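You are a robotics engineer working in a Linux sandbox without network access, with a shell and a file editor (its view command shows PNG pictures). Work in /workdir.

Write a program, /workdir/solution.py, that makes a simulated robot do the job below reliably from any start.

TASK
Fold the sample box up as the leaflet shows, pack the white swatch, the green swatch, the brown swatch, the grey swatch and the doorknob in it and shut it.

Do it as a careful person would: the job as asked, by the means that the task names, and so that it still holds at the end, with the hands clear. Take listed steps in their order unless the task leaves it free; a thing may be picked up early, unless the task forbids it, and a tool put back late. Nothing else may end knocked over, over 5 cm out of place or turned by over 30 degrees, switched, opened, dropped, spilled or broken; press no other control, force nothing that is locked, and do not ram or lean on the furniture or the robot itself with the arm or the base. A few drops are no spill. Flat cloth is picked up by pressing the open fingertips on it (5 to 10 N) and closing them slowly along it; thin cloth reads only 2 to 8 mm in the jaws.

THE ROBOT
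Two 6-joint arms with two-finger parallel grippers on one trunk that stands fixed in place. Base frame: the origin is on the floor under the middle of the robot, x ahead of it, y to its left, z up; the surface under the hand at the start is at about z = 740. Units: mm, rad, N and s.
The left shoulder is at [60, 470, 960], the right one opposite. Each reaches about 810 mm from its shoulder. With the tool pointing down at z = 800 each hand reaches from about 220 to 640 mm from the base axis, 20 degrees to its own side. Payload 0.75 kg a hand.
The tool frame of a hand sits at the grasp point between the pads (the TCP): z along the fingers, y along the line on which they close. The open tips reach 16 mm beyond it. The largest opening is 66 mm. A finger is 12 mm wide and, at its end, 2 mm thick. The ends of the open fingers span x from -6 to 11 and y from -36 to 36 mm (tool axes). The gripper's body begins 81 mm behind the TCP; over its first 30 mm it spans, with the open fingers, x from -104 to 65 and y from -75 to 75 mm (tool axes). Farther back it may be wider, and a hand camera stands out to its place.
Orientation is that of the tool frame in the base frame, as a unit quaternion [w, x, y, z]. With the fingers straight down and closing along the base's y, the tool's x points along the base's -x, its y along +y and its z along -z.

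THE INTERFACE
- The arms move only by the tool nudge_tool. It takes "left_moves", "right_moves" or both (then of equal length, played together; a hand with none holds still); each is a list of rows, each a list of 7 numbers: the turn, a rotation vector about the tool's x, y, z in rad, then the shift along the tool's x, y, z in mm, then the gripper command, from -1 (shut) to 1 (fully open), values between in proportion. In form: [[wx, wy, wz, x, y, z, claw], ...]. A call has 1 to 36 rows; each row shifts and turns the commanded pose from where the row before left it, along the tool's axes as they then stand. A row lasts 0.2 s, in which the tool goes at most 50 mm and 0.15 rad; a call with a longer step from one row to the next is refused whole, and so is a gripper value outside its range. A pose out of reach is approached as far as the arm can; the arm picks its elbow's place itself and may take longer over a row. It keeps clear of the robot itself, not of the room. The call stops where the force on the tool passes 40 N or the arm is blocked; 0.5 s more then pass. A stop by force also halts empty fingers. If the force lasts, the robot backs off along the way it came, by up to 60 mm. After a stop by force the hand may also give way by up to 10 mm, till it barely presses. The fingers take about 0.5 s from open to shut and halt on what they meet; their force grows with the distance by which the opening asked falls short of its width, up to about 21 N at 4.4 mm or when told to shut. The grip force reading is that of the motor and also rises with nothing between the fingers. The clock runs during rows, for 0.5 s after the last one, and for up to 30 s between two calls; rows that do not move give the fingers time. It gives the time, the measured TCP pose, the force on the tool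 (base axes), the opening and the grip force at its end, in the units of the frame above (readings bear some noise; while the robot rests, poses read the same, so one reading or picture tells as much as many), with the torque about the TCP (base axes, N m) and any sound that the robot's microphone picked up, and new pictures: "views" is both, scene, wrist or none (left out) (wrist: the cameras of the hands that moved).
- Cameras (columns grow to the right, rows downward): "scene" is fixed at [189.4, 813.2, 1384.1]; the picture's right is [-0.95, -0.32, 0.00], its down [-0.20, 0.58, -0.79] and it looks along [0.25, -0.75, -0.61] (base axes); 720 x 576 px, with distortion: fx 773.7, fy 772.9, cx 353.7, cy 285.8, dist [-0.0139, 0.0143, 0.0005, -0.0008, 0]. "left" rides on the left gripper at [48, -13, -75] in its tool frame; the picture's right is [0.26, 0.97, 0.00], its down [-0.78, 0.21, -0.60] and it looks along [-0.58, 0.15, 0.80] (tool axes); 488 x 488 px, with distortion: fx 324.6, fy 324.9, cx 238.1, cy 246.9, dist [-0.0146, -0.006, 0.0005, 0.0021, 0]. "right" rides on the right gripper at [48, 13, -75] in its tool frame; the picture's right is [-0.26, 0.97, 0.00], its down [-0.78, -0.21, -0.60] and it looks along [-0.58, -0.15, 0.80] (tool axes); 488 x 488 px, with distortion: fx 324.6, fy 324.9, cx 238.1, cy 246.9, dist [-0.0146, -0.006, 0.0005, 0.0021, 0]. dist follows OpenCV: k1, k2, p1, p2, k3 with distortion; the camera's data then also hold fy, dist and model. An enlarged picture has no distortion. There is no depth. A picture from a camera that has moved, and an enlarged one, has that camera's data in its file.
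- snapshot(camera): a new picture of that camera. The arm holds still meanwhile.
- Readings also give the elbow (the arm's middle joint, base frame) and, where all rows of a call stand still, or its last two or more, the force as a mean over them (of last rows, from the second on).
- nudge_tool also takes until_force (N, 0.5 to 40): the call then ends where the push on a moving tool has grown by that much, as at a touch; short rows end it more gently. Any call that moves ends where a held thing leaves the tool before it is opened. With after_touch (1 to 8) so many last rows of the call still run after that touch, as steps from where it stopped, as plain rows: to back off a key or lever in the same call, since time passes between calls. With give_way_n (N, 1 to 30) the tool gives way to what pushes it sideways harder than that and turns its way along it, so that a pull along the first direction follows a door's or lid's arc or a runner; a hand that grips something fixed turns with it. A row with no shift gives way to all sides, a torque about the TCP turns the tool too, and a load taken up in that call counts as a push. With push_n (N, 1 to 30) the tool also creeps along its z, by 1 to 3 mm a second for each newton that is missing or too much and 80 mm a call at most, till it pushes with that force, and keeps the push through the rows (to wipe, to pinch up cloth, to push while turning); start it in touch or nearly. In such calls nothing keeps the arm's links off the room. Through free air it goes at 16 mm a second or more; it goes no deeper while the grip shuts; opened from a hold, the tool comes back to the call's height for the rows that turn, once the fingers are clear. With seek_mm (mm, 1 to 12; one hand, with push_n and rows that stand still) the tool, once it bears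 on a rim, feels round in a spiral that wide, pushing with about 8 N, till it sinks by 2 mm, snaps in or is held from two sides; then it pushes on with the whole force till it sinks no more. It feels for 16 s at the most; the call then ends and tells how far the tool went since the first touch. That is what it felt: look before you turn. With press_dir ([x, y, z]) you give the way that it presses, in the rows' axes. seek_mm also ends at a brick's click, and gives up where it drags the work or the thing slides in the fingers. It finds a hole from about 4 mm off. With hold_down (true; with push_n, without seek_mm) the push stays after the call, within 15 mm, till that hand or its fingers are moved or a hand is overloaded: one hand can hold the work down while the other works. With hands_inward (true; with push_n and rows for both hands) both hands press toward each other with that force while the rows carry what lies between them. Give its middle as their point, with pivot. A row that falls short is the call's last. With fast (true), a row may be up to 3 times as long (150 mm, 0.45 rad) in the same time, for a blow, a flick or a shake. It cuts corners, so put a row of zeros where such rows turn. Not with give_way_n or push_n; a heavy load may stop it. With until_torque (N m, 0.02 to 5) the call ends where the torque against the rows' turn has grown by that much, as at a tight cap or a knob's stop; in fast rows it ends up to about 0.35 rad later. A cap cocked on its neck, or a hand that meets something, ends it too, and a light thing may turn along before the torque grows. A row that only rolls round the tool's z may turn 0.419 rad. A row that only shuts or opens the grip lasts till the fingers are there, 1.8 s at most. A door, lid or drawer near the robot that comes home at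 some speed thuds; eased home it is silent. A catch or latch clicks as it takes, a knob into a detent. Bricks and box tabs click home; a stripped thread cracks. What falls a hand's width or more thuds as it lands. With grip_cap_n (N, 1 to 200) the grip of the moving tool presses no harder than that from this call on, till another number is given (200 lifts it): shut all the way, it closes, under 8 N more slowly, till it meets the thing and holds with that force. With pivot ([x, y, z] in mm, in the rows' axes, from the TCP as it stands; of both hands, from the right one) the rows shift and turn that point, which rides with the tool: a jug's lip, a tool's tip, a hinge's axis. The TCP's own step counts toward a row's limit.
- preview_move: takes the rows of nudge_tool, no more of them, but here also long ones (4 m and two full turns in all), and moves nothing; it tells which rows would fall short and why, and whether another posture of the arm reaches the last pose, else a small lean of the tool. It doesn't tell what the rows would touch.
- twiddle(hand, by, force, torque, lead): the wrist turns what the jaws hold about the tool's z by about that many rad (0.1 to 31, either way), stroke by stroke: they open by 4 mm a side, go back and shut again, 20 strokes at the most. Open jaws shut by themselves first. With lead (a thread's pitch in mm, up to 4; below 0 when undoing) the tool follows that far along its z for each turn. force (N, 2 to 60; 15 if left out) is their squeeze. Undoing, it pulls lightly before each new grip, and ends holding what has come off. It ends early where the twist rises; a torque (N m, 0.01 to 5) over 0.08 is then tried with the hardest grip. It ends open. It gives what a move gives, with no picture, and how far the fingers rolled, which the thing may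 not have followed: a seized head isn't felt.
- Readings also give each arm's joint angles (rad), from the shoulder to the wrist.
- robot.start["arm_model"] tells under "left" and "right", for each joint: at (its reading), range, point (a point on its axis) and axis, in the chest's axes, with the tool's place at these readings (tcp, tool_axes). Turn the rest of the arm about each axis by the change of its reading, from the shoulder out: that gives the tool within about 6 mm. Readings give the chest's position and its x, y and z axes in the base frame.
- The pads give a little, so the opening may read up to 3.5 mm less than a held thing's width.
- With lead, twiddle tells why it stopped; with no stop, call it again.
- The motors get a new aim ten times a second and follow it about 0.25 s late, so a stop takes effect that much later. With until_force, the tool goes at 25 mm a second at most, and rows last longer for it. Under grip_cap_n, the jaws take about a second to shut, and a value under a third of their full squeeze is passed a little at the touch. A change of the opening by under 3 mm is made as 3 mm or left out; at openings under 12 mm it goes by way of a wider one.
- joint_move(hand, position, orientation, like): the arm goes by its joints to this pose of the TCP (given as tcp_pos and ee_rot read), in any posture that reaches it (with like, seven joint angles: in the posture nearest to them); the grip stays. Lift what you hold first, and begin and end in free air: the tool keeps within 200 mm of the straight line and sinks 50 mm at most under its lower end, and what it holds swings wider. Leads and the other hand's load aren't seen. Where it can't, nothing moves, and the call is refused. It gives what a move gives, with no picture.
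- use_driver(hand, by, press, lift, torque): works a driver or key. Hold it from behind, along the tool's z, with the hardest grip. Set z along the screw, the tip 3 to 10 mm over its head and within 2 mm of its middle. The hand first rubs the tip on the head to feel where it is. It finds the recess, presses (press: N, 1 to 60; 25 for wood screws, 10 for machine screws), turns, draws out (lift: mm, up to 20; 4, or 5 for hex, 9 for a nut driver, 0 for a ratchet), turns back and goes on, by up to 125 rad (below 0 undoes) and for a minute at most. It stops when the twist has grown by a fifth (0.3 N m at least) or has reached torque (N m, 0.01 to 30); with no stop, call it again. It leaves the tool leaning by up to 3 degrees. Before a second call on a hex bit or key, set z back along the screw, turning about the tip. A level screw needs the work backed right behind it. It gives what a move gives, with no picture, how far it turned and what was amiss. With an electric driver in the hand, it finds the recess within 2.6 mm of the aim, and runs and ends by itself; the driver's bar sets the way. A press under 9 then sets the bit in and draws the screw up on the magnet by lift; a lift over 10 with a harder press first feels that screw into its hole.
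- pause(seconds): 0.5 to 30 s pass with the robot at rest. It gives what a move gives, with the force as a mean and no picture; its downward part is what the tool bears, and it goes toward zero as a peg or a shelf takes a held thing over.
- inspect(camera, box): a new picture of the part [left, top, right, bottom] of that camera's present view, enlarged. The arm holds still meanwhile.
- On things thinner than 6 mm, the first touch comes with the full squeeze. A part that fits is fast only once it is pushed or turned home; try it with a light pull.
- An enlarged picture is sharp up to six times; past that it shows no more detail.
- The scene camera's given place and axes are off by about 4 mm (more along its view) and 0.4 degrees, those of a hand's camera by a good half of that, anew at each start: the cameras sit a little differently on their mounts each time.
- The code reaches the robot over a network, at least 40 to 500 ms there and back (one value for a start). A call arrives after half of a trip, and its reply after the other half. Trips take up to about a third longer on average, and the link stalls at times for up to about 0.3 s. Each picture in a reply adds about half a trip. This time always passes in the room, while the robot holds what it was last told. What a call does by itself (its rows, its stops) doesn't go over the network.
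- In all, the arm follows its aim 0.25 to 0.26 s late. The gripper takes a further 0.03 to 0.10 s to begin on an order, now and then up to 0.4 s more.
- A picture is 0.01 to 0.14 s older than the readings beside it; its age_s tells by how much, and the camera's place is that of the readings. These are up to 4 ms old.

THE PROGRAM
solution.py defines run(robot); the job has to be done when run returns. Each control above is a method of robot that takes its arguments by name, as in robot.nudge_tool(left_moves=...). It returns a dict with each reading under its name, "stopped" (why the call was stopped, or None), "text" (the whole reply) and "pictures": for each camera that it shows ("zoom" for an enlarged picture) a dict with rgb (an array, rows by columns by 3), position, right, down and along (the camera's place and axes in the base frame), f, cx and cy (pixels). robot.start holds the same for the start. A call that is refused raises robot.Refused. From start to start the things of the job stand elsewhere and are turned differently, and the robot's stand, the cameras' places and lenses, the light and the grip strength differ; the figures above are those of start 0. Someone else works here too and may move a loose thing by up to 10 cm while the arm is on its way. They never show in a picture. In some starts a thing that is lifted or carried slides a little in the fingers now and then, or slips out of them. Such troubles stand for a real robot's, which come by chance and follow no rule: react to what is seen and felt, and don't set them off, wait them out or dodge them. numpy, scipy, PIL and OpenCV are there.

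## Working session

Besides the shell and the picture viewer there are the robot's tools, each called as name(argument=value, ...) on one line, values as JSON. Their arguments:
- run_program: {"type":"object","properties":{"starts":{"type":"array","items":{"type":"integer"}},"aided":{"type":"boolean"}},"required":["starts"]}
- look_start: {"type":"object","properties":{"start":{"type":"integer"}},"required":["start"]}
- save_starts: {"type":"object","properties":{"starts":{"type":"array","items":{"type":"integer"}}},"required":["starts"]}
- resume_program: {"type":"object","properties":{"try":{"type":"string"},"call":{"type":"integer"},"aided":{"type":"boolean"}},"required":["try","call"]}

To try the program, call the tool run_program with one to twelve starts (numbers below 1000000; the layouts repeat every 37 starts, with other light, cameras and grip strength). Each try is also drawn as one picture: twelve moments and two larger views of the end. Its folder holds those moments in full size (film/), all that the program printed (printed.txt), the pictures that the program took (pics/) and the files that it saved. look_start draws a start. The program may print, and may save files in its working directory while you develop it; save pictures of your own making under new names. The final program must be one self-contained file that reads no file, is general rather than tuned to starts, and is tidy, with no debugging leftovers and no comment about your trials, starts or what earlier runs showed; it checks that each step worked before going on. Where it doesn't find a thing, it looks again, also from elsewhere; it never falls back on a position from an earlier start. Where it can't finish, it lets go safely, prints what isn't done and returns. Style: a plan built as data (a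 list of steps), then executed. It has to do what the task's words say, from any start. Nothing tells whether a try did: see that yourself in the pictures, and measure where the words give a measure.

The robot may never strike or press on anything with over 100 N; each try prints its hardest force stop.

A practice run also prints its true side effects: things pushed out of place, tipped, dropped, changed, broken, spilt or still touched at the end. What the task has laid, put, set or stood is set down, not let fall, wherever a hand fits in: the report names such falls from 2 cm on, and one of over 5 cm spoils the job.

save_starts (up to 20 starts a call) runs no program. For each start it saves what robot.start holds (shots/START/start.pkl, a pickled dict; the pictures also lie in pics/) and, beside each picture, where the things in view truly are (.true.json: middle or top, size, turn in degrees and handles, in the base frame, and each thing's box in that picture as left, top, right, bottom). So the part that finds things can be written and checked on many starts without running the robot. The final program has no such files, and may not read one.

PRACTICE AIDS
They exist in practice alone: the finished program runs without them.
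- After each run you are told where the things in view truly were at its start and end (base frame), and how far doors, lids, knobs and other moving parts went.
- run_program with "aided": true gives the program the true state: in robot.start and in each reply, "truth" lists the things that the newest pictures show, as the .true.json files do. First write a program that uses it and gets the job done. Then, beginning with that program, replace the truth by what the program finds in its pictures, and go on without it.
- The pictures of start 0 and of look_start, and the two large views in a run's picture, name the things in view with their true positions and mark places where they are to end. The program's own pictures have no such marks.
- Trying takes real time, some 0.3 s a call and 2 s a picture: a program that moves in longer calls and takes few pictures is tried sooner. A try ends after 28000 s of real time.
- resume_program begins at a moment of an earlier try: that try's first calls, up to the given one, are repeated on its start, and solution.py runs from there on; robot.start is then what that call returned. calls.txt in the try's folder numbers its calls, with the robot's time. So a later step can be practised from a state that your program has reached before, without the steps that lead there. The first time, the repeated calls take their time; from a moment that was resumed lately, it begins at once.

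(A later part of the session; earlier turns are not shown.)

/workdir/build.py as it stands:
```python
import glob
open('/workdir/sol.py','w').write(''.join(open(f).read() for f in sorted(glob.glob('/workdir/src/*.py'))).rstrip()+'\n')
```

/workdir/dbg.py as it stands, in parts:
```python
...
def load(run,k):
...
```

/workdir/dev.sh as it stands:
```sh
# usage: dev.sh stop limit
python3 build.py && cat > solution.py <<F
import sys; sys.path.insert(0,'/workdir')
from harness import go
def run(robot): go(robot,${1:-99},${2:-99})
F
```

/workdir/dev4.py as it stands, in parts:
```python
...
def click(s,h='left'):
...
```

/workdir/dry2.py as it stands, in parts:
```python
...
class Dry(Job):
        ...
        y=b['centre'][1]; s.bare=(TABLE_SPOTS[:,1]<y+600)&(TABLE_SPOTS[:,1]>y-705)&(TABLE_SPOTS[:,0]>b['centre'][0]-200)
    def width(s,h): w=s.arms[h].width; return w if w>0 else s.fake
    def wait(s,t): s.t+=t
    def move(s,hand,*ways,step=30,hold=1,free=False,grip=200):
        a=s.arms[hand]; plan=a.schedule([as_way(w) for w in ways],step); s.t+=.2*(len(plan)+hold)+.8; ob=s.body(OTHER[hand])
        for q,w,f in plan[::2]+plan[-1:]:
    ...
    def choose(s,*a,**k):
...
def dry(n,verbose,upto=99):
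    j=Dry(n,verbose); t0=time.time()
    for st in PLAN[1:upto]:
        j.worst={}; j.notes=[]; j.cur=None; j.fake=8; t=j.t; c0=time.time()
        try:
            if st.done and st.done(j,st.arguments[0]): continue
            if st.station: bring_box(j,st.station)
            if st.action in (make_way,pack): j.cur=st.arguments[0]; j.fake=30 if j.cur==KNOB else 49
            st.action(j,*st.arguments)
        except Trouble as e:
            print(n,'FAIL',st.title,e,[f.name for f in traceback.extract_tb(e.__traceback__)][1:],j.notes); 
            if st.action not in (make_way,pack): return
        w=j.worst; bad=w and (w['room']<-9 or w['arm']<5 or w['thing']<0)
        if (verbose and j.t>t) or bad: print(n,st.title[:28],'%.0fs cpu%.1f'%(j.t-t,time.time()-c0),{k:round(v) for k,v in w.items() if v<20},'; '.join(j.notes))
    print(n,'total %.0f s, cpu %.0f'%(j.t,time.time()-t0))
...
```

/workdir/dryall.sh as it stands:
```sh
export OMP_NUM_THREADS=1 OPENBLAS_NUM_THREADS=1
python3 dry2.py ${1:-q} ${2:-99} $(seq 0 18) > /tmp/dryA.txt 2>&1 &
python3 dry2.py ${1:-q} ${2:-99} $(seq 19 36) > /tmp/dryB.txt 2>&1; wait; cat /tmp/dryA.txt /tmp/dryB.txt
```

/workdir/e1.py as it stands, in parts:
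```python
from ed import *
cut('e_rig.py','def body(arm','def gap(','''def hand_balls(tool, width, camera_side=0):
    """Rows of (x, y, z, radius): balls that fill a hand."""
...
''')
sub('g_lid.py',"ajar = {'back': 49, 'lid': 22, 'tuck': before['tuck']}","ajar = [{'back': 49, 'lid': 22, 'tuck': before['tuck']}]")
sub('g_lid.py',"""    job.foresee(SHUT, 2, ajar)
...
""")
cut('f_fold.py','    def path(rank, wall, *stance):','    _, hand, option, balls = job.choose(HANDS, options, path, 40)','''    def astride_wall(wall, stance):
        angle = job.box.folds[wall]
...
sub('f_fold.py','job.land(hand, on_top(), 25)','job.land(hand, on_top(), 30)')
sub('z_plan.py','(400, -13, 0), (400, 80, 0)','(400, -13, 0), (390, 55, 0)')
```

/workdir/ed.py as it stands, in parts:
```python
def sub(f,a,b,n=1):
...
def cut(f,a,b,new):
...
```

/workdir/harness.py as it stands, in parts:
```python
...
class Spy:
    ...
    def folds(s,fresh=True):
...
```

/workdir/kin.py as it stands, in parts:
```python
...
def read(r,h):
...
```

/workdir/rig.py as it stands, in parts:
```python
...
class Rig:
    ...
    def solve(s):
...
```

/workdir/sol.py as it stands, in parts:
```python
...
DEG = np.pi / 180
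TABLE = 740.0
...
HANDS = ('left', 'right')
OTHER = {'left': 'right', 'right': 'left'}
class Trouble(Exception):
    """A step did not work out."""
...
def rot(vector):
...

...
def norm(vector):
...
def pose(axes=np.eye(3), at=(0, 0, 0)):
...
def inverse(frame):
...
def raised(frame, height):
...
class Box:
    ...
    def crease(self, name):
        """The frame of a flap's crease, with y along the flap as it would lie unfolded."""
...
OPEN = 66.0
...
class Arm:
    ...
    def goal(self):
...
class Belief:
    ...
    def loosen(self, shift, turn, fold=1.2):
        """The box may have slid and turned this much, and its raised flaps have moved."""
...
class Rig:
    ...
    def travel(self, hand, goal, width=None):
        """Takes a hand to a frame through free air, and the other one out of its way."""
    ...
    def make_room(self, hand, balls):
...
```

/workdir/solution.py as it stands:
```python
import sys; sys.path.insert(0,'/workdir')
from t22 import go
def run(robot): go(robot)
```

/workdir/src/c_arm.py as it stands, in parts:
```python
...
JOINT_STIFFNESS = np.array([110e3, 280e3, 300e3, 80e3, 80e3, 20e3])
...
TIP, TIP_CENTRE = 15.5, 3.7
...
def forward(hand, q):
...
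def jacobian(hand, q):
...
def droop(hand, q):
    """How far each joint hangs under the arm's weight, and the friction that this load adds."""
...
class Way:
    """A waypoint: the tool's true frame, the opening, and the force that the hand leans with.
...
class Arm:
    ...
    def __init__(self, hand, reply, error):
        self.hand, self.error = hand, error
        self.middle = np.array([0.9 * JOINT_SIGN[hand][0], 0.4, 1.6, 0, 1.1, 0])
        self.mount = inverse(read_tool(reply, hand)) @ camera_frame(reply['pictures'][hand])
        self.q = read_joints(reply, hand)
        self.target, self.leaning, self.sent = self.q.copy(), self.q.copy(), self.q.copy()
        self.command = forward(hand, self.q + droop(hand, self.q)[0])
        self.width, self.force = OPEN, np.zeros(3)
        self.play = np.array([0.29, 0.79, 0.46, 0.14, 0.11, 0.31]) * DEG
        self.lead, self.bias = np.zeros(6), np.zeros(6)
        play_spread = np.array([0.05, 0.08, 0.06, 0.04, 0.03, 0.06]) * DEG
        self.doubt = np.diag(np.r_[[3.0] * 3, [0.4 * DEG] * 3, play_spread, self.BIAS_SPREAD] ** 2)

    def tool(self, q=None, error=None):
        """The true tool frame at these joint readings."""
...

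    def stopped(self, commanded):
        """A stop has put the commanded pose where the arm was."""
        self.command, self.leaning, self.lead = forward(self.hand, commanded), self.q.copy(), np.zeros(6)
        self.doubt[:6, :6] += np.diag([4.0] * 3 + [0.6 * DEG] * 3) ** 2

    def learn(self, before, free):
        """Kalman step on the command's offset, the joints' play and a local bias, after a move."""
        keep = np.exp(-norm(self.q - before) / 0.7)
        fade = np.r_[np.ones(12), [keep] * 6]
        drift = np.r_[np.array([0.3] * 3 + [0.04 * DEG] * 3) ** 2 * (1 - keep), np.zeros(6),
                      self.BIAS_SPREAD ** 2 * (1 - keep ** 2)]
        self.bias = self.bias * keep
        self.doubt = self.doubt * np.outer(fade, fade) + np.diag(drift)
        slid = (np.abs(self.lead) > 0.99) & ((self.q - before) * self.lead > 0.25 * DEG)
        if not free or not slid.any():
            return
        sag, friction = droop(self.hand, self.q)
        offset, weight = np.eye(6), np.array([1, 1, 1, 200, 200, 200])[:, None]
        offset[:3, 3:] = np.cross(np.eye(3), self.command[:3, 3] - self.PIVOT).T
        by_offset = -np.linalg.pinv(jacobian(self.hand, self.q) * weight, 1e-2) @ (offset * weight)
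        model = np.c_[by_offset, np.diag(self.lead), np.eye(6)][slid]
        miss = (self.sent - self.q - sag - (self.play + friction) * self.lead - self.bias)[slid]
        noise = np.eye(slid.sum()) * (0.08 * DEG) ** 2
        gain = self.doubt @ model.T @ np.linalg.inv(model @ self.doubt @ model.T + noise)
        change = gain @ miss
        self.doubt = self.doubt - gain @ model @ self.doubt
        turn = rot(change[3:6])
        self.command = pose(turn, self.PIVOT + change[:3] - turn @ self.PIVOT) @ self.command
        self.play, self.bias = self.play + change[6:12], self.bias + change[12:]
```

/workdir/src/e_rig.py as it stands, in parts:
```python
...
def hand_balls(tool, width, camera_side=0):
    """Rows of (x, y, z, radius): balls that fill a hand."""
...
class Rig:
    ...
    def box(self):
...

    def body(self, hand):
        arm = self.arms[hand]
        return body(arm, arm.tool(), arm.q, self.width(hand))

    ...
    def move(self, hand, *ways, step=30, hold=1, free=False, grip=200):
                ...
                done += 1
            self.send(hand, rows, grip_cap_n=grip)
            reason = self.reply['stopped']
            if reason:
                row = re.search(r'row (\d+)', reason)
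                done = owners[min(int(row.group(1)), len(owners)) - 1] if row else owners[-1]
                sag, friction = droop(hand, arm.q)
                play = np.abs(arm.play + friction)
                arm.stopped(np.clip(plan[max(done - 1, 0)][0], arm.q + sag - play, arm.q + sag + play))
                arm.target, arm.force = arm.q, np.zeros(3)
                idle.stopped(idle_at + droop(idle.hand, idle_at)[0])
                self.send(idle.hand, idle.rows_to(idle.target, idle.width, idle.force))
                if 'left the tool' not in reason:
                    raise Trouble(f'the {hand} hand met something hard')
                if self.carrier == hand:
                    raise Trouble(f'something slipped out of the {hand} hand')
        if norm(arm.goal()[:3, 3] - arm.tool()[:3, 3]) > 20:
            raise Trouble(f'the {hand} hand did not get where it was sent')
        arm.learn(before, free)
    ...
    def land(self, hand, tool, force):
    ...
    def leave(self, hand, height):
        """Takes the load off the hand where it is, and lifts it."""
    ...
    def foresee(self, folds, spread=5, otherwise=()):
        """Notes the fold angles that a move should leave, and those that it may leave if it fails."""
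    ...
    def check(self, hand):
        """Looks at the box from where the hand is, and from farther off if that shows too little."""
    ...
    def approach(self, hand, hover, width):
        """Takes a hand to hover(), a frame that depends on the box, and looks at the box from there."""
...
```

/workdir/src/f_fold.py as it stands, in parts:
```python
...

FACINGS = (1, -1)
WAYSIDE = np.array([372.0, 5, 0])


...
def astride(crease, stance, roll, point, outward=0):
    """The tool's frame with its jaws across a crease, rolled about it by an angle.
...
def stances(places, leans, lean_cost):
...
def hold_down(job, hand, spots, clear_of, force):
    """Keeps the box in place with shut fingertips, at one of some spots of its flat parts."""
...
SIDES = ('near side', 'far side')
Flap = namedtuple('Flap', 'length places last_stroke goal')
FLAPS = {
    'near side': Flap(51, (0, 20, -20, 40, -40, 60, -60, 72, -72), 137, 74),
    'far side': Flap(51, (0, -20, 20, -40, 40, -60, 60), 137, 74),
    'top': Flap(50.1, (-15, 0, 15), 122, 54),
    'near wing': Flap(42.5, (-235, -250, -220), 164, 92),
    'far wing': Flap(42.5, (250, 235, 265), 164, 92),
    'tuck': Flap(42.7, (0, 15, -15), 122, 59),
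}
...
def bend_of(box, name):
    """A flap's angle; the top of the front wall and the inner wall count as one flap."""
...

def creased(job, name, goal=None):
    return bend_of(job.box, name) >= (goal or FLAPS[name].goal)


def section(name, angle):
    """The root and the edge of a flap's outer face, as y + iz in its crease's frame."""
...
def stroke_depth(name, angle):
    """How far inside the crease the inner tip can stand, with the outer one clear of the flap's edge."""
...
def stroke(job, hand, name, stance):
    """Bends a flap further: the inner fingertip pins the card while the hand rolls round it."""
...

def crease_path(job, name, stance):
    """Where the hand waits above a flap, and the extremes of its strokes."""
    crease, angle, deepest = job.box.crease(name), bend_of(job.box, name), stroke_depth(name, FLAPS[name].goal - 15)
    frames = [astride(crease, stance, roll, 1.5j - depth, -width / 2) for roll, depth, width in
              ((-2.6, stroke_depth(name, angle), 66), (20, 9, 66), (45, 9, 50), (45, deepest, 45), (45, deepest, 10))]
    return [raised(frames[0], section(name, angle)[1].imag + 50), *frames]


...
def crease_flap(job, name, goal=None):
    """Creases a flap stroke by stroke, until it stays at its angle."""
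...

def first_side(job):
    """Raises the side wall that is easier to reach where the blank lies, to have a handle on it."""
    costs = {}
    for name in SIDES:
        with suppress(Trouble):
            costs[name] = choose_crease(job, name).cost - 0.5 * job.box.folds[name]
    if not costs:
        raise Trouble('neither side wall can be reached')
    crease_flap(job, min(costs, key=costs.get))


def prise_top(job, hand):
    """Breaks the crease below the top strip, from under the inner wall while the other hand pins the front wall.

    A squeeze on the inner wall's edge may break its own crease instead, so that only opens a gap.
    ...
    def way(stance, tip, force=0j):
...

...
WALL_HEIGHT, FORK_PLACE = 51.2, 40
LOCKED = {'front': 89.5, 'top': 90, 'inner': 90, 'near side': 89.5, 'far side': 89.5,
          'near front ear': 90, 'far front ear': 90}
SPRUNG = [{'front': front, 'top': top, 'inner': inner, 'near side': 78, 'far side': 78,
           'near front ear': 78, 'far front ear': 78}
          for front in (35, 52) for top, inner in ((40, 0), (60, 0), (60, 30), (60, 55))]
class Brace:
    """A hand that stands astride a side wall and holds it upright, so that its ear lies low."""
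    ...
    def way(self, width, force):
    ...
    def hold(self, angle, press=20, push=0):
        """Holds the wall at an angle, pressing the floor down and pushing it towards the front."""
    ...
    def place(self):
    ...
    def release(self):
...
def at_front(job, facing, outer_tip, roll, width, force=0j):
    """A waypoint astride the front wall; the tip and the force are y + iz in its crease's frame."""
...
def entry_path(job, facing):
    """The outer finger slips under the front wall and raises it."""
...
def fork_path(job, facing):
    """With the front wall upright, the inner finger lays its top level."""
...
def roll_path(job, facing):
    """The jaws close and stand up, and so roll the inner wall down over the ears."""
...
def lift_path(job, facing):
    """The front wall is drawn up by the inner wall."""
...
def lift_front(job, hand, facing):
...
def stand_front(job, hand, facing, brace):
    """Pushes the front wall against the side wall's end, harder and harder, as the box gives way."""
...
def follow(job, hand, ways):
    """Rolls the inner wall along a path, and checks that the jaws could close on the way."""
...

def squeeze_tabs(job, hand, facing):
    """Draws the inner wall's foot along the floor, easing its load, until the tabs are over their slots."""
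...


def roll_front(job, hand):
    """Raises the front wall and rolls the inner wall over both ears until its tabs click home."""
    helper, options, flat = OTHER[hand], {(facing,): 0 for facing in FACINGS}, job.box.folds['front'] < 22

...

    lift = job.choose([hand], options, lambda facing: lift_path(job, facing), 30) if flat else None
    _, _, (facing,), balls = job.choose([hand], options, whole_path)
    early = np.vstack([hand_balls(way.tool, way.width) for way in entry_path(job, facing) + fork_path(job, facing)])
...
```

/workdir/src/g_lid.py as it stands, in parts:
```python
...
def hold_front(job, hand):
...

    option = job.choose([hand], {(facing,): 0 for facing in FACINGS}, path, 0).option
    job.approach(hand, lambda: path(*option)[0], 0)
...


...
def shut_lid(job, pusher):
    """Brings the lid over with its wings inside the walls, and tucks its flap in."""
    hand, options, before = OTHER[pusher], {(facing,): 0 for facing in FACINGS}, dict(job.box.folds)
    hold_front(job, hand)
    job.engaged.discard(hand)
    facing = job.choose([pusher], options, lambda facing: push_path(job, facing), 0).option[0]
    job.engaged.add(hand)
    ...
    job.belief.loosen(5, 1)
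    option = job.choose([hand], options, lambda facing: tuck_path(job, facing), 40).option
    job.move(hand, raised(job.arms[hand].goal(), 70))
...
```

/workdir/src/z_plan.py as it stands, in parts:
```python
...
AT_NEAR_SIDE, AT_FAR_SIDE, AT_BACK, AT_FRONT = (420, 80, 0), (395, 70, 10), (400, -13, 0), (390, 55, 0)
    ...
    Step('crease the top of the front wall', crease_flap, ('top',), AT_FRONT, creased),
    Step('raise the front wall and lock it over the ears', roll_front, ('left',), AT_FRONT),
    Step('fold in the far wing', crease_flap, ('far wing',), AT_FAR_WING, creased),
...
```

```bash
cd /workdir && cat ed.py && cat > e2.py <<'E'
from ed import *
# feel
cut('c_arm.py','    def stopped(self, commanded):','    def learn(self, before, free):','''    def stopped(self, commanded, load):
        """A stop has put the commanded pose about where the arm was; the load that it reads tells more."""
        self.command, self.leaning, self.lead = forward(self.hand, commanded), self.q.copy(), np.zeros(6)
        self.doubt[:6, :6] += np.diag([4.0] * 3 + [0.6 * DEG] * 3) ** 2
        by_joint = -0.78 * np.linalg.solve(jacobian(self.hand, self.q).T, np.diag(JOINT_STIFFNESS))[2:3]
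        strain = commanded - self.q - droop(self.hand, self.q)[0] - self.bias
        self.correct(np.c_[-by_joint @ self.by_offset(), np.zeros((1, 12))], load - by_joint @ strain, 2.5)

    def by_offset(self):
        """How far the joints stay behind for an offset of the true command from the assumed one."""
        offset, weight = np.eye(6), np.array([1, 1, 1, 200, 200, 200])[:, None]
        offset[:3, 3:] = np.cross(np.eye(3), self.command[:3, 3] - self.PIVOT).T
        return -np.linalg.pinv(jacobian(self.hand, self.q) * weight, 1e-2) @ (offset * weight)

    def correct(self, model, miss, noise):
        """Kalman step on the command's offset, the joints' play and a local bias."""
        gain = self.doubt @ model.T @ np.linalg.inv(model @ self.doubt @ model.T + np.eye(len(miss)) * noise ** 2)
        change = gain @ miss
        self.doubt = self.doubt - gain @ model @ self.doubt
        turn = rot(change[3:6])
        self.command = pose(turn, self.PIVOT + change[:3] - turn @ self.PIVOT) @ self.command
        self.play, self.bias = self.play + change[6:12], self.bias + change[12:]

''')
s=open('src/c_arm.py').read()
s=s.replace('"""Kalman step on the command\'s offset, the joints\' play and a local bias, after a move."""','"""Learns from where the joints have come to rest after a move through free air."""')
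i=s.index("        if not free or not slid.any():")
s=s[:i]+'''        if free and slid.any():
            sag, friction = droop(self.hand, self.q)
            miss = self.sent - self.q - sag - (self.play + friction) * self.lead - self.bias
            self.correct(np.c_[self.by_offset(), np.diag(self.lead), np.eye(6)][slid], miss[slid], 0.08 * DEG)
'''
s=s.replace("self.target, self.leaning, self.sent = self.q.copy(), self.q.copy(), self.q.copy()","self.target, self.leaning, self.sent = self.q.copy(), self.q.copy(), self.q.copy()")
open('src/c_arm.py','w').write(s)
sub('e_rig.py',"""                arm.stopped(np.clip(plan[max(done - 1, 0)][0], arm.q + sag - play, arm.q + sag + play))
""","""                arm.stopped(np.clip(plan[max(done - 1, 0)][0], arm.q + sag - play, arm.q + sag + play), self.load(hand))
""")
sub('e_rig.py',"idle.stopped(idle_at + droop(idle.hand, idle_at)[0])","idle.stopped(idle_at + droop(idle.hand, idle_at)[0], self.load(idle.hand))")
sub('e_rig.py',"""    def body(self, hand):""","""    def load(self, hand):
        return self.reply[f'{hand}_ft_force'][2]

    def body(self, hand):""")
sub('f_fold.py',"crease_flap(job, min(costs, key=costs.get))","crease_flap(job, min(costs, key=costs.get), 58)")
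s=open('src/f_fold.py').read()
i=s.index("def squeeze_tabs(")
s=s[:i]+'''def roll_over(job, hand):
    """Raises the front wall and rolls the inner wall over both ears; returns the facing of the hand that holds it."""
    helper, options, flat = OTHER[hand], {(facing,): 0 for facing in FACINGS}, job.box.folds['front'] < 22

    def whole_path(facing):
        return entry_path(job, facing)[2:] + fork_path(job, facing) + roll_path(job, facing)

    lift = job.choose([hand], options, lambda facing: lift_path(job, facing), 30) if flat else None
    _, _, (facing,), balls = job.choose([hand], options, whole_path)
    early = np.vstack([hand_balls(way.tool, way.width) for way in entry_path(job, facing) + fork_path(job, facing)])
    brace = Brace(job, helper, 'far side', (20, 35, 0), np.vstack([early, lift.balls]) if flat else early)
    brace.hold(89)
    if flat:
        lift_front(job, hand, *lift.option)
    brace.hold(90, 27, 5)
    stand_front(job, hand, facing, brace)
    follow(job, hand, fork_path(job, facing))
    brace.hold(92, 27, 3)
    job.wait(3)
    brace.release()
    job.belief.loosen(7, 2, 3)
    brace = Brace(job, helper, 'near side', (-20, -35, 0), balls)
    if job.box.folds['front'] < 70:
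        raise Trouble('the front wall has fallen back')
    brace.hold(92)
    follow(job, hand, roll_path(job, facing))
    job.foresee({**LOCKED, 'top': 97, 'inner': 50}, 2, SPRUNG)
    brace.release()
    return facing


def straddle_path(job, facing):
    return [at_front(job, facing, 12 + 1j * height, 0, 56) for height in (90, 16)]


def straddle_front(job, hand):
    """Sets the open jaws over the double wall as it stands, and returns their facing."""
    facing, = job.choose([hand], FACING_OPTIONS, lambda facing: straddle_path(job, facing)).option
    job.approach(hand, lambda: straddle_path(job, facing)[0].tool, 56)
    job.move(hand, straddle_path(job, facing)[1], step=12, free=True)
    job.engaged.add(hand)
    return facing


def squeeze_tabs(job, hand, facing):
    """Draws the inner wall's foot along the floor, easing its load, until the tabs are over their slots."""
    job.move(hand, at_front(job, facing, 1.5 + 5j, 0, 29, -2 - 6j), step=4, hold=3)
    tip = place(inverse(job.box.crease('front')) @ job.arms[hand].tool(), [0, 0, TIP])

    def squeeze(width, force, drop=0):
        job.move(hand, replace(at_front(job, facing, 1.5 + 1j * (tip[2] - drop), 0, width, force), width=0),
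                 step=4, hold=3)

    for width, force in ((22, 0j), (20, 10j), (16, 10 + 12j), (12, 20 + 12j), (10, 22 + 16j),
                         (10, 25 + 18j), (10, 27 + 12j), (10, 27 + 20j)):
        squeeze(width, force)
        job.wait(3)
        if job.width(hand) < 5:
            raise Trouble('the inner wall has slipped from the fingers')
        if job.width(hand) < 12:
            squeeze(9, 16 + 8j)
            job.wait(2)
            squeeze(9, 10 - 20j, 2)
            return
    raise Trouble('the tabs have not reached their slots')


def press_tabs(job, hand, facing):
    """Lets go of the double wall and presses on its top."""
    job.foresee(LOCKED, 1, SPRUNG)
    job.arms[hand].target = job.arms[hand].q
    job.move(hand, Way(width=40, rows=3))
    job.leave(hand, 80)
    job.belief.loosen(4, 2)
    job.check(hand)
    if job.box.folds['front'] < 80:
        raise Trouble('the front wall has sprung open')
    on_top = at_front(job, facing, -3.4 + 54j, 0, 0).tool
    job.move(hand, Way(raised(on_top, 25), 0, rows=3))
    job.land(hand, on_top, 32)
    job.wait(3)
    job.leave(hand, 70)


def lock_front(job, hand):
    """Rolls the front wall over the ears, and works its tabs into their slots until they click."""
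    facing = (roll_over if job.box.folds['front'] < 80 else straddle_front)(job, hand)
    hold_down(job, OTHER[hand], [(FORK_PLACE + u, v) for u, v in ((0, 20), (0, 0), (0, -20), (-20, -20))], (), 32)
    squeeze_tabs(job, hand, facing)
    press_tabs(job, hand, facing)
    job.leave(OTHER[hand], 80)
    job.check(hand)
    if not front_locked(job, hand):
        raise Trouble('the tabs have not clicked home')


def front_locked(job, _):
    return job.clicks > 0 and job.box.folds['front'] > 80
'''
s=s.replace("FACINGS = (1, -1)\n","FACINGS = (1, -1)\nFACING_OPTIONS = {(facing,): 0 for facing in FACINGS}\n")
s=s.replace("helper, options, flat = OTHER[hand], {(facing,): 0 for facing in FACINGS}, job.box.folds['front'] < 22","helper, flat = OTHER[hand], job.box.folds['front'] < 22")
s=s.replace("job.choose([hand], options, lambda facing: lift_path","job.choose([hand], FACING_OPTIONS, lambda facing: lift_path").replace("job.choose([hand], options, whole_path)","job.choose([hand], FACING_OPTIONS, whole_path)")
open('src/f_fold.py','w').write(s)
sub('g_lid.py',"job.choose([hand], {(facing,): 0 for facing in FACINGS}, path, 0)","job.choose([hand], FACING_OPTIONS, path, 0)")
sub('g_lid.py',"hand, options, before = OTHER[pusher], {(facing,): 0 for facing in FACINGS}, dict(job.box.folds)","hand, before = OTHER[pusher], dict(job.box.folds)")
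sub('g_lid.py',"job.choose([pusher], options, lambda","job.choose([pusher], FACING_OPTIONS, lambda")
sub('g_lid.py',"job.choose([hand], options, lambda facing: tuck_path","job.choose([hand], FACING_OPTIONS, lambda facing: tuck_path")
sub('z_plan.py',"roll_front, ('left',), AT_FRONT)","lock_front, ('left',), AT_FRONT, front_locked)")
E
python3 e2.py && python3 build.py && python3 - <<'E'
s=open('/workdir/dry2.py').read()
s=s.replace("def width(s,h): w=s.arms[h].width; return w if w>0 else s.fake","""def width(s,h):
        w=s.arms[h].width
        if sys._getframe(1).f_code.co_name=='stroke': return w+8 if 0<w<58 else max(w,s.fake)
        return w if w>0 else s.fake""")
s=s.replace("if st.done and st.done(j,st.arguments[0]): continue","if st.done and st.done(j,*st.arguments): continue\n            if st.action is lock_front: j.clicks=2")
open('/workdir/dry2.py','w').write(s)
E
OMP_NUM_THREADS=1 python3 dry2.py v 99 0 2>&1 | cut -c1-220
```

```text
def sub(f,a,b,n=1):
    f='/workdir/src/'+f; s=open(f).read(); assert a in s,(f,a); open(f,'w').write(s.replace(a,b,n))
def cut(f,a,b,new):
    f='/workdir/src/'+f; s=open(f).read(); i=s.index(a); j=s.index(b,i) if b else len(s); open(f,'w').write(s[:i]+new+s[j:])
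0 see that the white swatch is 29s cpu0.4 {} l (180, 20, 0, 0) -> [405. 460.  45.]
0 see that the green swatch is 28s cpu0.4 {} l (0, 0, 0, 0) -> [315. 400.   0.]
0 see that the grey swatch is  23s cpu0.3 {} r (0, 0, 0, 0) -> [ 375. -430.    0.]
0 raise the first side wall 67s cpu0.3 {} l(72, 0, -1) c10; r(60, 18, 1) c14; l(72, 0, -1) c10
0 raise the near side wall 49s cpu0.3 {'room': 9} l(0, 'near side', 60, -10, 1) c14; l(72, 0, -1) c4
0 raise the far side wall 108s cpu0.2 {} l(0, 'near side', 0, 0, 1) c0; l(-60, 0, -1) c3
0 turn in the far front ear 33s cpu0.1 {} l(1, 0) c0; r(0, 10, -40, 0) c1
0 turn in the near front ear 34s cpu0.1 {'room': 19} l(1, 0) c1; r(0, 10, -40, 0) c1
0 turn in the far back ear 53s cpu0.2 {} l(0, 'near side', 0, 0, 1) c0; r(1, 0) c6; l(0, 10, -40, 0) c1
0 turn in the near back ear 36s cpu0.1 {} r(-1, 0) c0; l(0, 10, -20, 0) c1
0 prise up the inner wall 74s cpu0.4 {'arm': 19} l(-15, -12, 1) c14; l(-25, 0, 1) c0; r(1, 40, 20, 150) c18
0 crease the top of the front  53s cpu0.4 {'room': 16} l(0, 'near side', 0, 0, 1) c5; l(-15, 0, 1) c2
0 raise the front wall and loc 126s cpu0.5 {} l(-1,) c0; l(-1,) c0; r(6, 20, 30, -1) c12; r(6, -35, 0, 1) c1; r(3, 40, 20, -150) c8
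0 fold in the far wing 112s cpu0.2 {} l(0, 'near side', 0, 0, 1) c0; r(250, 0, 1) c0
0 fold in the near wing 107s cpu0.2 {} l(0, 'near side', 0, 0, 1) c0; r(-250, 0, 1) c2
0 fold in the tuck flap 72s cpu0.1 {} r(15, 0, 1) c1
0 raise the back wall and the  51s cpu0.2 {} l(0, 'near side', 0, 0, 1) c0; l(1,) c0; r(1, 45) c4
0 pack the white swatch 29s cpu0.4 {} l (180, -10, 0, 0) -> [446.  17.   0.]
0 pack the green swatch 26s cpu0.3 {} l (0, 0, 0, 0) -> [354.  17.   0.]
0 pack the brown swatch 31s cpu0.3 {} l (0, -20, 0, 0) -> [348. -54. 270.]
0 pack the grey swatch 31s cpu0.2 {} r (0, 0, 0, 0) -> [452. -54. 270.]
0 pack the doorknob 27s cpu0.1 {'thing': 17} r (0, 0, 0, 0) -> [400. -58.   0.]
0 shut the lid 82s cpu0.3 {'arm': 6} l(1,) c0; r(-1,) c1; l(-1,) c17
0 total 1282 s, cpu 6
```

```bash
cd /workdir && bash dryall.sh v > /tmp/dv.txt; grep -c total /tmp/dv.txt; grep FAIL /tmp/dv.txt | cut -c1-200; grep "prise up" /tmp/dv.txt | cut -d' ' -f1,9- | cut -c1-120 | head -40
```

```text
23
1 FAIL raise the near side wall there is no way to reach the place ['bring_box', 'slide', 'choose', 'choose', 'choose'] ["l(1, 'far side', -72, -30, 1) c44"]
5 FAIL raise the near side wall there is no way to reach the place ['bring_box', 'slide', 'choose', 'choose', 'choose'] ["l(1, 'far side', -72, -30, 1) c43"]
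7 FAIL raise the near side wall there is no way to reach the place ['bring_box', 'slide', 'choose', 'choose', 'choose'] ["l(1, 'far side', -72, -30, 1) c44"]
8 FAIL raise the near side wall there is no way to reach the place ['bring_box', 'slide', 'choose', 'choose', 'choose'] ["l(1, 'far side', -72, -30, 1) c43"]
11 FAIL raise the near side wall there is no way to reach the place ['bring_box', 'slide', 'choose', 'choose', 'choose'] ["l(1, 'far side', -72, -30, 1) c43"]
14 FAIL raise the near side wall there is no way to reach the place ['bring_box', 'slide', 'choose', 'choose', 'choose'] ["r(1, 'far side', 72, 30, -1) c44"]
15 FAIL raise the near side wall there is no way to reach the place ['bring_box', 'slide', 'choose', 'choose', 'choose'] ["l(1, 'far side', -72, -30, 1) c43"]
19 FAIL raise the near side wall there is no way to reach the place ['bring_box', 'slide', 'choose', 'choose', 'choose'] ["l(1, 'far side', -72, -30, 1) c43"]
27 FAIL raise the near side wall there is no way to reach the place ['bring_box', 'slide', 'choose', 'choose', 'choose'] ["r(1, 'far side', 72, 30, -1) c44"]
29 FAIL raise the near side wall there is no way to reach the place ['bring_box', 'slide', 'choose', 'choose', 'choose'] ["l(1, 'far side', -72, -30, 1) c43"]
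31 FAIL raise the near side wall there is no way to reach the place ['bring_box', 'slide', 'choose', 'choose', 'choose'] ["l(1, 'far side', -72, -30, 1) c43"]
32 FAIL raise the near side wall there is no way to reach the place ['bring_box', 'slide', 'choose', 'choose', 'choose'] ["r(1, 'far side', 72, 30, -1) c43"]
33 FAIL raise the near side wall there is no way to reach the place ['bring_box', 'slide', 'choose', 'choose', 'choose'] ["l(1, 'far side', -72, -30, 1) c44"]
35 FAIL raise the near side wall there is no way to reach the place ['bring_box', 'slide', 'choose', 'choose', 'choose'] ["l(1, 'far side', -72, -30, 1) c44"]
0 {'arm': 19} l(-15, -12, 1) c14; l(-25, 0, 1) c0; r(1, 40, 20, 150) c18
2 {'arm': 18} l(-15, -12, 1) c14; l(-25, 0, 1) c0; r(1, 40, 20, 150) c19
3 {'arm': 18} l(-15, -12, 1) c14; l(-25, 0, 1) c0; r(1, 40, 20, 150) c18
4 {'arm': 18} l(-15, -12, 1) c14; l(-25, 0, 1) c0; r(1, 40, 20, 150) c18
6 {'arm': 15} l(-15, -12, 1) c13; l(-25, 0, 1) c0; r(0, 40, 20, 90) c19
9 {'arm': 15} l(-15, -12, 1) c14; l(-25, 0, 1) c0; r(0, 40, 20, 90) c18
10 {'arm': 19} l(-15, -12, 1) c13; l(-25, 0, 1) c0; r(1, 40, 20, 150) c18
12 {'arm': 15} l(-15, -12, 1) c14; l(-25, 0, 1) c0; r(0, 40, 20, 90) c18
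13 {'arm': 15} l(-15, -12, 1) c13; l(-25, 0, 1) c0; r(0, 40, 20, 90) c17
16 {'arm': 15} l(-15, -18, 1) c16; l(-25, 0, 1) c0; r(0, 40, 20, 90) c18
17 {'arm': 15} l(-15, -18, 1) c16; l(-25, 0, 1) c0; r(0, 40, 20, 90) c18
18 {'arm': 19} l(-15, -12, 1) c13; l(-25, 0, 1) c0; r(1, 40, 20, 150) c18
20 {'arm': 15} l(-15, -12, 1) c14; l(-25, 0, 1) c0; r(0, 40, 20, 90) c19
21 {'arm': 18} l(-15, -12, 1) c14; l(-25, 0, 1) c0; r(1, 40, 20, 150) c18
22 {'arm': 19} l(-15, -18, 1) c16; l(-25, 0, 1) c0; r(1, 40, 20, 150) c18
23 {'arm': 19} l(-15, -12, 1) c14; l(-25, 0, 1) c0; r(1, 40, 20, 150) c18
24 {'arm': 15} l(-15, -12, 1) c14; l(-25, 0, 1) c0; r(0, 40, 20, 90) c18
25 {'arm': 19} l(-15, -12, 1) c13; l(-25, 0, 1) c0; r(1, 40, 20, 150) c17
26 {'arm': 15} l(-15, -18, 1) c16; l(-25, 0, 1) c0; r(0, 40, 20, 90) c19
28 {'arm': 15} l(-15, -12, 1) c13; l(-25, 0, 1) c0; r(0, 40, 20, 90) c18
30 {'arm': 19} l(-15, -12, 1) c13; l(-25, 0, 1) c0; r(1, 40, 20, 150) c17
34 {'arm': 19} l(-15, -12, 1) c14; l(-25, 0, 1) c0; r(1, 40, 20, 150) c17
36 {'arm': 19} l(-15, -12, 1) c13; l(-25, 0, 1) c0; r(1, 40, 20, 150) c18
```

```bash
cd /workdir && cat > e2.py <<'E'
from ed import *
sub('f_fold.py',"crease_flap(job, min(costs, key=costs.get), 58)","name = min(costs, key=costs.get)\n    crease_flap(job, name, 58 if name == 'near side' else None)")
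cut('f_fold.py','def crease_path(','def first_side(','''def crease_path(job, name, goal, stance):
    """Where the hand waits above a flap, and the extremes of its strokes on the way to an angle."""
    crease, angle, deepest = job.box.crease(name), bend_of(job.box, name), stroke_depth(name, goal - 15)
    extremes = [(-2.6, stroke_depth(name, angle), 66), (20, 9, 66), (34, 9, 60)]
    if goal > 26:
        extremes += [(45, 9, 50), (45, deepest, 45), (45, deepest, 10)]
    frames = [astride(crease, stance, roll, 1.5j - depth, -width / 2) for roll, depth, width in extremes]
    return [raised(frames[0], section(name, angle)[1].imag + 50), *frames]


def choose_crease(job, name, goal):
    options = stances(FLAPS[name].places, range(-30, 31, 6), 0.5)
    return job.choose(HANDS, options, lambda *stance: crease_path(job, name, goal, stance))


def crease_flap(job, name, goal):
    """Creases a flap stroke by stroke, until it stays at an angle."""
    _, hand, stance, balls = choose_crease(job, name, goal)
    job.make_room(hand, balls)
    job.approach(hand, lambda: crease_path(job, name, goal, stance)[0], OPEN)
    for _ in range(8):
        if creased(job, name, goal):
            return
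        hover = crease_path(job, name, goal, stance)[0]
        if norm(hover[:2, 3] - job.arms[hand].goal()[:2, 3]) > 85 or job.arms[hand].goal()[2, 3] > TABLE + 130:
            job.travel(hand, hover, OPEN)
        stroke(job, hand, name, stance)
    raise Trouble(f'the {name} does not stay up')


''')
cut('f_fold.py','def first_side(','def prise_top(','''def first_side(job):
    """Raises the side wall that is easier to reach where the blank lies, enough to have a handle on it."""
    goals, costs = {'near side': 58, 'far side': 74}, {}
    for name in SIDES:
        with suppress(Trouble):
            costs[name] = choose_crease(job, name, 74).cost - 0.5 * job.box.folds[name]
    if not costs:
        raise Trouble('neither side wall can be reached')
    name = min(costs, key=costs.get)
    crease_flap(job, name, goals[name])


''')
sub('f_fold.py',"""def creased(job, name, goal=None):
    return bend_of(job.box, name) >= (goal or FLAPS[name].goal)""","""def creased(job, name, goal):
    return bend_of(job.box, name) >= goal""")
sub('f_fold.py',"Flap = namedtuple('Flap', 'length places last_stroke goal')","Flap = namedtuple('Flap', 'length places last_stroke')")
for a,b in ((", 137, 74)",", 137)"),(", 137, 74)",", 137)"),(", 122, 54)",", 122)"),(", 164, 92)",", 164)"),(", 164, 92)",", 164)"),(", 122, 59)",", 122)")): sub('f_fold.py',a,b)
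for n,g in (('near side',74),('far side',74),('top',54),('far wing',92),('near wing',92),('tuck',59)):
    sub('z_plan.py',"crease_flap, ('%s',)"%n,"crease_flap, ('%s', %d)"%(n,g))
E
python3 e2.py && python3 build.py && bash dryall.sh v > /tmp/dv.txt; grep -c total /tmp/dv.txt; grep FAIL /tmp/dv.txt | cut -c1-200; grep "prise up" /tmp/dv.txt | cut -d' ' -f9- | cut -c1-120 | sort | uniq -c | sort -rn | head -12
```

```text
37
      7 {'arm': 15} l(-15, 0, 1) c1; l(-25, 0, 1) c0; r(0, 40, 20, 90) c18
      4 {'arm': 19} l(-15, 0, 1) c0; l(-25, 0, 1) c0; r(1, 40, 20, 150) c17
      3 {'arm': 19} l(-15, 0, 1) c1; l(-25, 0, 1) c0; r(1, 40, 20, 150) c18
      3 {'arm': 19} l(-15, 0, 1) c0; l(-25, 0, 1) c0; r(1, 40, 20, 150) c18
      3 {'arm': 18} l(-15, 0, 1) c1; l(-25, 0, 1) c0; r(1, 40, 20, 150) c18
      2 {'arm': 19} l(-15, 0, 1) c1; l(-25, 0, 1) c0; r(1, 40, 20, 150) c17
      2 {'arm': 18} l(-15, 0, 1) c1; l(-25, 0, 1) c0; r(1, 40, 20, 150) c19
      2 {'arm': 15} l(-15, 0, 1) c2; l(-25, 0, 1) c0; r(0, 40, 20, 90) c18
      2 {'arm': 15} l(-15, 0, 1) c1; l(-25, 0, 1) c0; r(0, 40, 20, 90) c19
      1 {'arm': 19} l(-15, 0, 1) c2; l(-25, 0, 1) c0; r(1, 40, 20, 150) c18
      1 {'arm': 18} l(-15, 0, 1) c0; l(-25, 0, 1) c0; r(1, 40, 20, 150) c18
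      1 {'arm': 18} l(-15, 0, 1) c0; l(-25, 0, 1) c0; r(1, 40, 20, 150) c17
```

```bash
cd /workdir && cp sol.py sol_ctx13a.py && bash dev.sh 99 7
```

```text
(no output)
```

run_program(starts=[112,113,114,115,116,117,118,119,120,121,122,123], aided=true)

```text
start 112: the program ran to its end; ended at 1930 s after 959 calls; force stops 1, the hardest at 40 N; side effects: none; picture: runs/074_start112/film.png
truly, at the start (base frame, mm): sample box middle [373.0, 27.0, 741.0], turned -171.0 degrees; white swatch middle [303.0, 282.0, 749.0], turned 144.0 degrees; sample box inside top [373.0, 25.0, 743.0], turned -171.0 degrees; green swatch middle [437.0, 416.0, 749.0], turned -50.0 degrees; brown swatch middle [547.0, 311.0, 749.0], turned 49.0 degrees; grey swatch middle [302.0, -406.0, 749.0], turned 27.0 degrees; doorknob middle [594.0, -301.0, 751.0], turned -175.0 degrees; sample box inner wall middle [345.0, 199.0, 741.0], turned to -0.0 degrees (shut 90.0, open 0.0); sample box wall top middle [350.0, 171.0, 741.0], turned to -0.0 degrees (shut 90.0, open 0.0); sample box front wall middle [354.0, 143.0, 741.0], turned to -0.0 degrees (shut 90.0, open 0.0); sample box left front ear middle [484.0, 164.0, 741.0], turned to -0.0 degrees (shut 90.0, open 0.0); sample box back wall middle [392.0, -89.0, 741.0], turned to -0.0 degrees (shut 90.0, open 0.0); sample box right front ear middle [224.0, 122.0, 741.0], turned to -0.0 degrees (shut 90.0, open 0.0); sample box right back ear middle [262.0, -110.0, 741.0], turned to 0.0 degrees (shut 90.0, open 0.0); sample box lid middle [410.0, -199.0, 741.0], turned to 0.0 degrees (shut 90.0, open 0.0); sample box right side middle [243.0, 6.0, 741.0], turned to 0.0 degrees (shut 90.0, open 0.0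)
truly, at the end (base frame, mm): sample box middle [394.0, -9.0, 741.0], turned -179.0 degrees; white swatch middle [442.0, 19.0, 752.0], turned 1.0 degrees; sample box inside top [394.0, -11.0, 743.0], turned -179.0 degrees; green swatch middle [348.0, 20.0, 752.0], turned -178.0 degrees; brown swatch middle [344.0, -54.0, 752.0], turned 91.0 degrees; grey swatch middle [402.0, -427.0, 749.0], turned -1.0 degrees; doorknob middle [564.0, -365.0, 751.0], turned -180.0 degrees; sample box lid flap middle [399.0, -284.0, 885.0], turned to 68.1 degrees (shut 90.0, open 0.0); sample box right lid wing middle [298.0, -210.0, 836.0], turned to 96.3 degrees (shut 90.0, open 0.0); sample box lid middle [398.0, -216.0, 817.0], turned to -0.7 degrees (shut 90.0, open 0.0); sample box left lid wing middle [497.0, -206.0, 836.0], turned to 96.1 degrees (shut 90.0, open 0.0); sample box right back ear middle [317.0, -99.0, 767.0], turned to 90.0 degrees (shut 90.0, open 0.0); sample box back wall middle [396.0, -122.0, 756.0], turned to 33.7 degrees (shut 90.0, open 0.0); sample box wall top middle [392.0, 79.0, 792.0], turned to 93.3 degrees (shut 90.0, open 0.0); sample box front wall middle [392.0, 83.0, 767.0], turned to 89.5 degrees (shut 90.0, open 0.0); sample box inner wall middle [392.0, 75.0, 767.0], turned to 85.9 degrees (shut 90.0, open 0.0)
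truly, parts that move: sample box inner wall turns from 90 (shut) to 0 (open) degrees: -0 at the start, -0 to 109.2 on the way, 85.9 at the end; sample box wall top turns from 90 (shut) to 0 (open) degrees: -0 at the start, -0.1 to 108.8 on the way, 93.3 at the end; sample box front wall turns from 90 (shut) to 0 (open) degrees: -0 at the start, -0.1 to 90.6 on the way, 89.5 at the end; sample box left front ear turns from 90 (shut) to 0 (open) degrees: -0 at the start, -0.5 to 132.9 on the way, 89.6 at the end; sample box back wall turns from 90 (shut) to 0 (open) degrees: -0 at the start, -1 to 33.8 on the way, 33.7 at the end; sample box right front ear turns from 90 (shut) to 0 (open) degrees: -0 at the start, -0 to 132.7 on the way, 89.6 at the end; sample box right back ear turns from 90 (shut) to 0 (open) degrees: 0 at the start, -0.3 to 153.8 on the way, 90 at the end; sample box lid turns from 90 (shut) to 0 (open) degrees: 0 at the start, -0.7 to 6.9 on the way, -0.7 at the end
Trying to raise the first side wall: the left hand met something hard.
Trying to pack the brown swatch: the brown swatch is not where it was.
Trying to pack the brown swatch: the brown swatch is nowhere to be seen.
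Trying to pack the brown swatch: the brown swatch is nowhere to be seen.
Trying to pack the brown swatch: the brown swatch is nowhere to be seen.
Trying to pack the brown swatch: the brown swatch is nowhere to be seen.
Not done: pack the brown swatch; pack the grey swatch; pack the doorknob; shut the lid

start 113: the program ran to its end; ended at 590 s after 312 calls; force stops 0; side effects: none; picture: runs/074_start113/film.png
truly, at the start (base frame, mm): sample box middle [413.0, 85.0, 741.0], turned -173.0 degrees; white swatch middle [330.0, 341.0, 749.0], turned -82.0 degrees; sample box inside top [413.0, 84.0, 743.0], turned -173.0 degrees; green swatch middle [427.0, 389.0, 749.0], turned -132.0 degrees; brown swatch middle [647.0, 309.0, 749.0], turned 96.0 degrees; grey swatch middle [330.0, -444.0, 749.0], turned -169.0 degrees; doorknob middle [355.0, -336.0, 751.0], turned -91.0 degrees; sample box right back ear middle [295.0, -46.0, 741.0], turned to 0.0 degrees (shut 90.0, open 0.0); sample box back wall middle [427.0, -31.0, 741.0], turned to -0.0 degrees (shut 90.0, open 0.0); sample box right lid wing middle [319.0, -160.0, 741.0], turned to 0.0 degrees (shut 90.0, open 0.0); sample box inner wall middle [393.0, 259.0, 741.0], turned to -0.0 degrees (shut 90.0, open 0.0); sample box wall top middle [396.0, 230.0, 741.0], turned to -0.0 degrees (shut 90.0, open 0.0); sample box lid middle [439.0, -143.0, 741.0], turned to 0.0 degrees (shut 90.0, open 0.0); sample box front wall middle [400.0, 202.0, 741.0], turned to -0.0 degrees (shut 90.0, open 0.0); sample box right side middle [282.0, 70.0, 741.0], turned to 0.0 degrees (shut 90.0, open 0.0); sample box right front ear middle [268.0, 187.0, 741.0], turned to -0.0 degrees (shut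 90.0, open 0.0)
truly, at the end (base frame, mm): sample box middle [391.0, 72.0, 742.0], turned -170.0 degrees; white swatch middle [536.0, 354.0, 749.0], turned -44.0 degrees; green swatch middle [389.0, 414.0, 749.0], turned -134.0 degrees; brown swatch middle [647.0, 309.0, 749.0], turned 96.0 degrees; grey swatch middle [330.0, -444.0, 749.0], turned -169.0 degrees; doorknob middle [432.0, -433.0, 751.0], turned -91.0 degrees; sample box inner wall middle [361.0, 244.0, 742.0], turned to -0.0 degrees (shut 90.0, open 0.0); sample box right front ear middle [260.0, 169.0, 766.0], turned to -1.1 degrees (shut 90.0, open 0.0); sample box wall top middle [366.0, 216.0, 742.0], turned to -0.0 degrees (shut 90.0, open 0.0); sample box lid flap middle [447.0, -260.0, 742.0], turned to 0.0 degrees (shut 90.0, open 0.0); sample box right lid wing middle [309.0, -178.0, 742.0], turned to 0.1 degrees (shut 90.0, open 0.0); sample box front wall middle [371.0, 188.0, 742.0], turned to 0.1 degrees (shut 90.0, open 0.0); sample box left front ear middle [498.0, 209.0, 754.0], turned to -1.5 degrees (shut 90.0, open 0.0); sample box lid middle [429.0, -154.0, 741.0], turned to 0.0 degrees (shut 90.0, open 0.0); sample box right back ear middle [299.0, -62.0, 766.0], turned to -1.2 degrees (shut 90.0, open 0.0); sample box back wall middle [410.0, -44.0, 742.0], turned to -0.0 degrees (shut 90.0, open 0.0)
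truly, parts that move: sample box right back ear turns from 90 (shut) to 0 (open) degrees: 0 at the start, -2.1 to 0 on the way, -1.2 at the end; sample box back wall turns from 90 (shut) to 0 (open) degrees: -0 at the start, -0.4 to -0 on the way, -0 at the end; sample box right lid wing turns from 90 (shut) to 0 (open) degrees: 0 at the start, 0 to 0.1 on the way, 0.1 at the end; sample box inner wall turns from 90 (shut) to 0 (open) degrees: -0 at the start, -0 to -0 on the way, -0 at the end; sample box wall top turns from 90 (shut) to 0 (open) degrees: -0 at the start, -0 to -0 on the way, -0 at the end; sample box lid turns from 90 (shut) to 0 (open) degrees: 0 at the start, 0 to 0 on the way, 0 at the end; sample box front wall turns from 90 (shut) to 0 (open) degrees: -0 at the start, -0 to 0.2 on the way, 0.1 at the end; sample box right side turns from 90 (shut) to 0 (open) degrees: 0 at the start, 0 to 134.8 on the way, 76.7 at the end
Trying to turn in the far front ear: the fingers have missed the card.
Trying to turn in the far front ear: the fingers have missed the card.
Trying to turn in the far front ear: the fingers have missed the card.
Trying to turn in the far front ear: the fingers have missed the card.
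Trying to turn in the far front ear: the fingers have missed the card.
Not done: turn in the far front ear; turn in the near front ear; turn in the far back ear; turn in the near back ear; prise up the inner wall; crease

start 114: the program ran to its end; ended at 1808 s after 724 calls; force stops 0; side effects: none; picture: runs/074_start114/film.png
truly, at the start (base frame, mm): sample box middle [416.0, -13.0, 741.0], turned 173.0 degrees; white swatch middle [418.0, 396.0, 749.0], turned -16.0 degrees; sample box inside top [415.0, -15.0, 743.0], turned 173.0 degrees; green swatch middle [283.0, 302.0, 749.0], turned 141.0 degrees; brown swatch middle [622.0, 206.0, 749.0], turned 146.0 degrees; grey swatch middle [475.0, -541.0, 749.0], turned 113.0 degrees; doorknob middle [312.0, -413.0, 751.0], turned 59.0 degrees; sample box right front ear middle [299.0, 119.0, 741.0], turned to -0.0 degrees (shut 90.0, open 0.0); sample box right back ear middle [271.0, -113.0, 741.0], turned to 0.0 degrees (shut 90.0, open 0.0); sample box back wall middle [402.0, -129.0, 741.0], turned to -0.0 degrees (shut 90.0, open 0.0); sample box front wall middle [430.0, 104.0, 741.0], turned to -0.0 degrees (shut 90.0, open 0.0); sample box wall top middle [433.0, 132.0, 741.0], turned to -0.0 degrees (shut 90.0, open 0.0); sample box inner wall middle [437.0, 160.0, 741.0], turned to -0.0 degrees (shut 90.0, open 0.0); sample box right side middle [284.0, 3.0, 741.0], turned to 0.0 degrees (shut 90.0, open 0.0); sample box right lid wing middle [267.0, -229.0, 741.0], turned to 0.0 degrees (shut 90.0, open 0.0); sample box lid middle [388.0, -241.0, 741.0], turned to 0.0 degrees (shut 90.0, open 0.0)
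truly, at the end (base frame, mm): sample box middle [393.0, -15.0, 741.0], turned -180.0 degrees; sample box back wall middle [394.0, -108.0, 767.0], turned to 87.4 degrees (shut 90.0, open 0.0); sample box wall top middle [393.0, 74.0, 793.0], turned to 87.8 degrees (shut 90.0, open 0.0); sample box front wall middle [393.0, 77.0, 767.0], turned to 89.4 degrees (shut 90.0, open 0.0); sample box lid flap middle [393.0, 65.0, 777.0], turned to 88.7 degrees (shut 90.0, open 0.0); sample box inner wall middle [393.0, 70.0, 768.0], turned to 91.4 degrees (shut 90.0, open 0.0); sample box right lid wing middle [293.0, -18.0, 776.0], turned to 96.3 degrees (shut 90.0, open 0.0); sample box lid middle [393.0, -22.0, 795.0], turned to 90.6 degrees (shut 90.0, open 0.0); sample box right side middle [286.0, -15.0, 767.0], turned to 89.2 degrees (shut 90.0, open 0.0)
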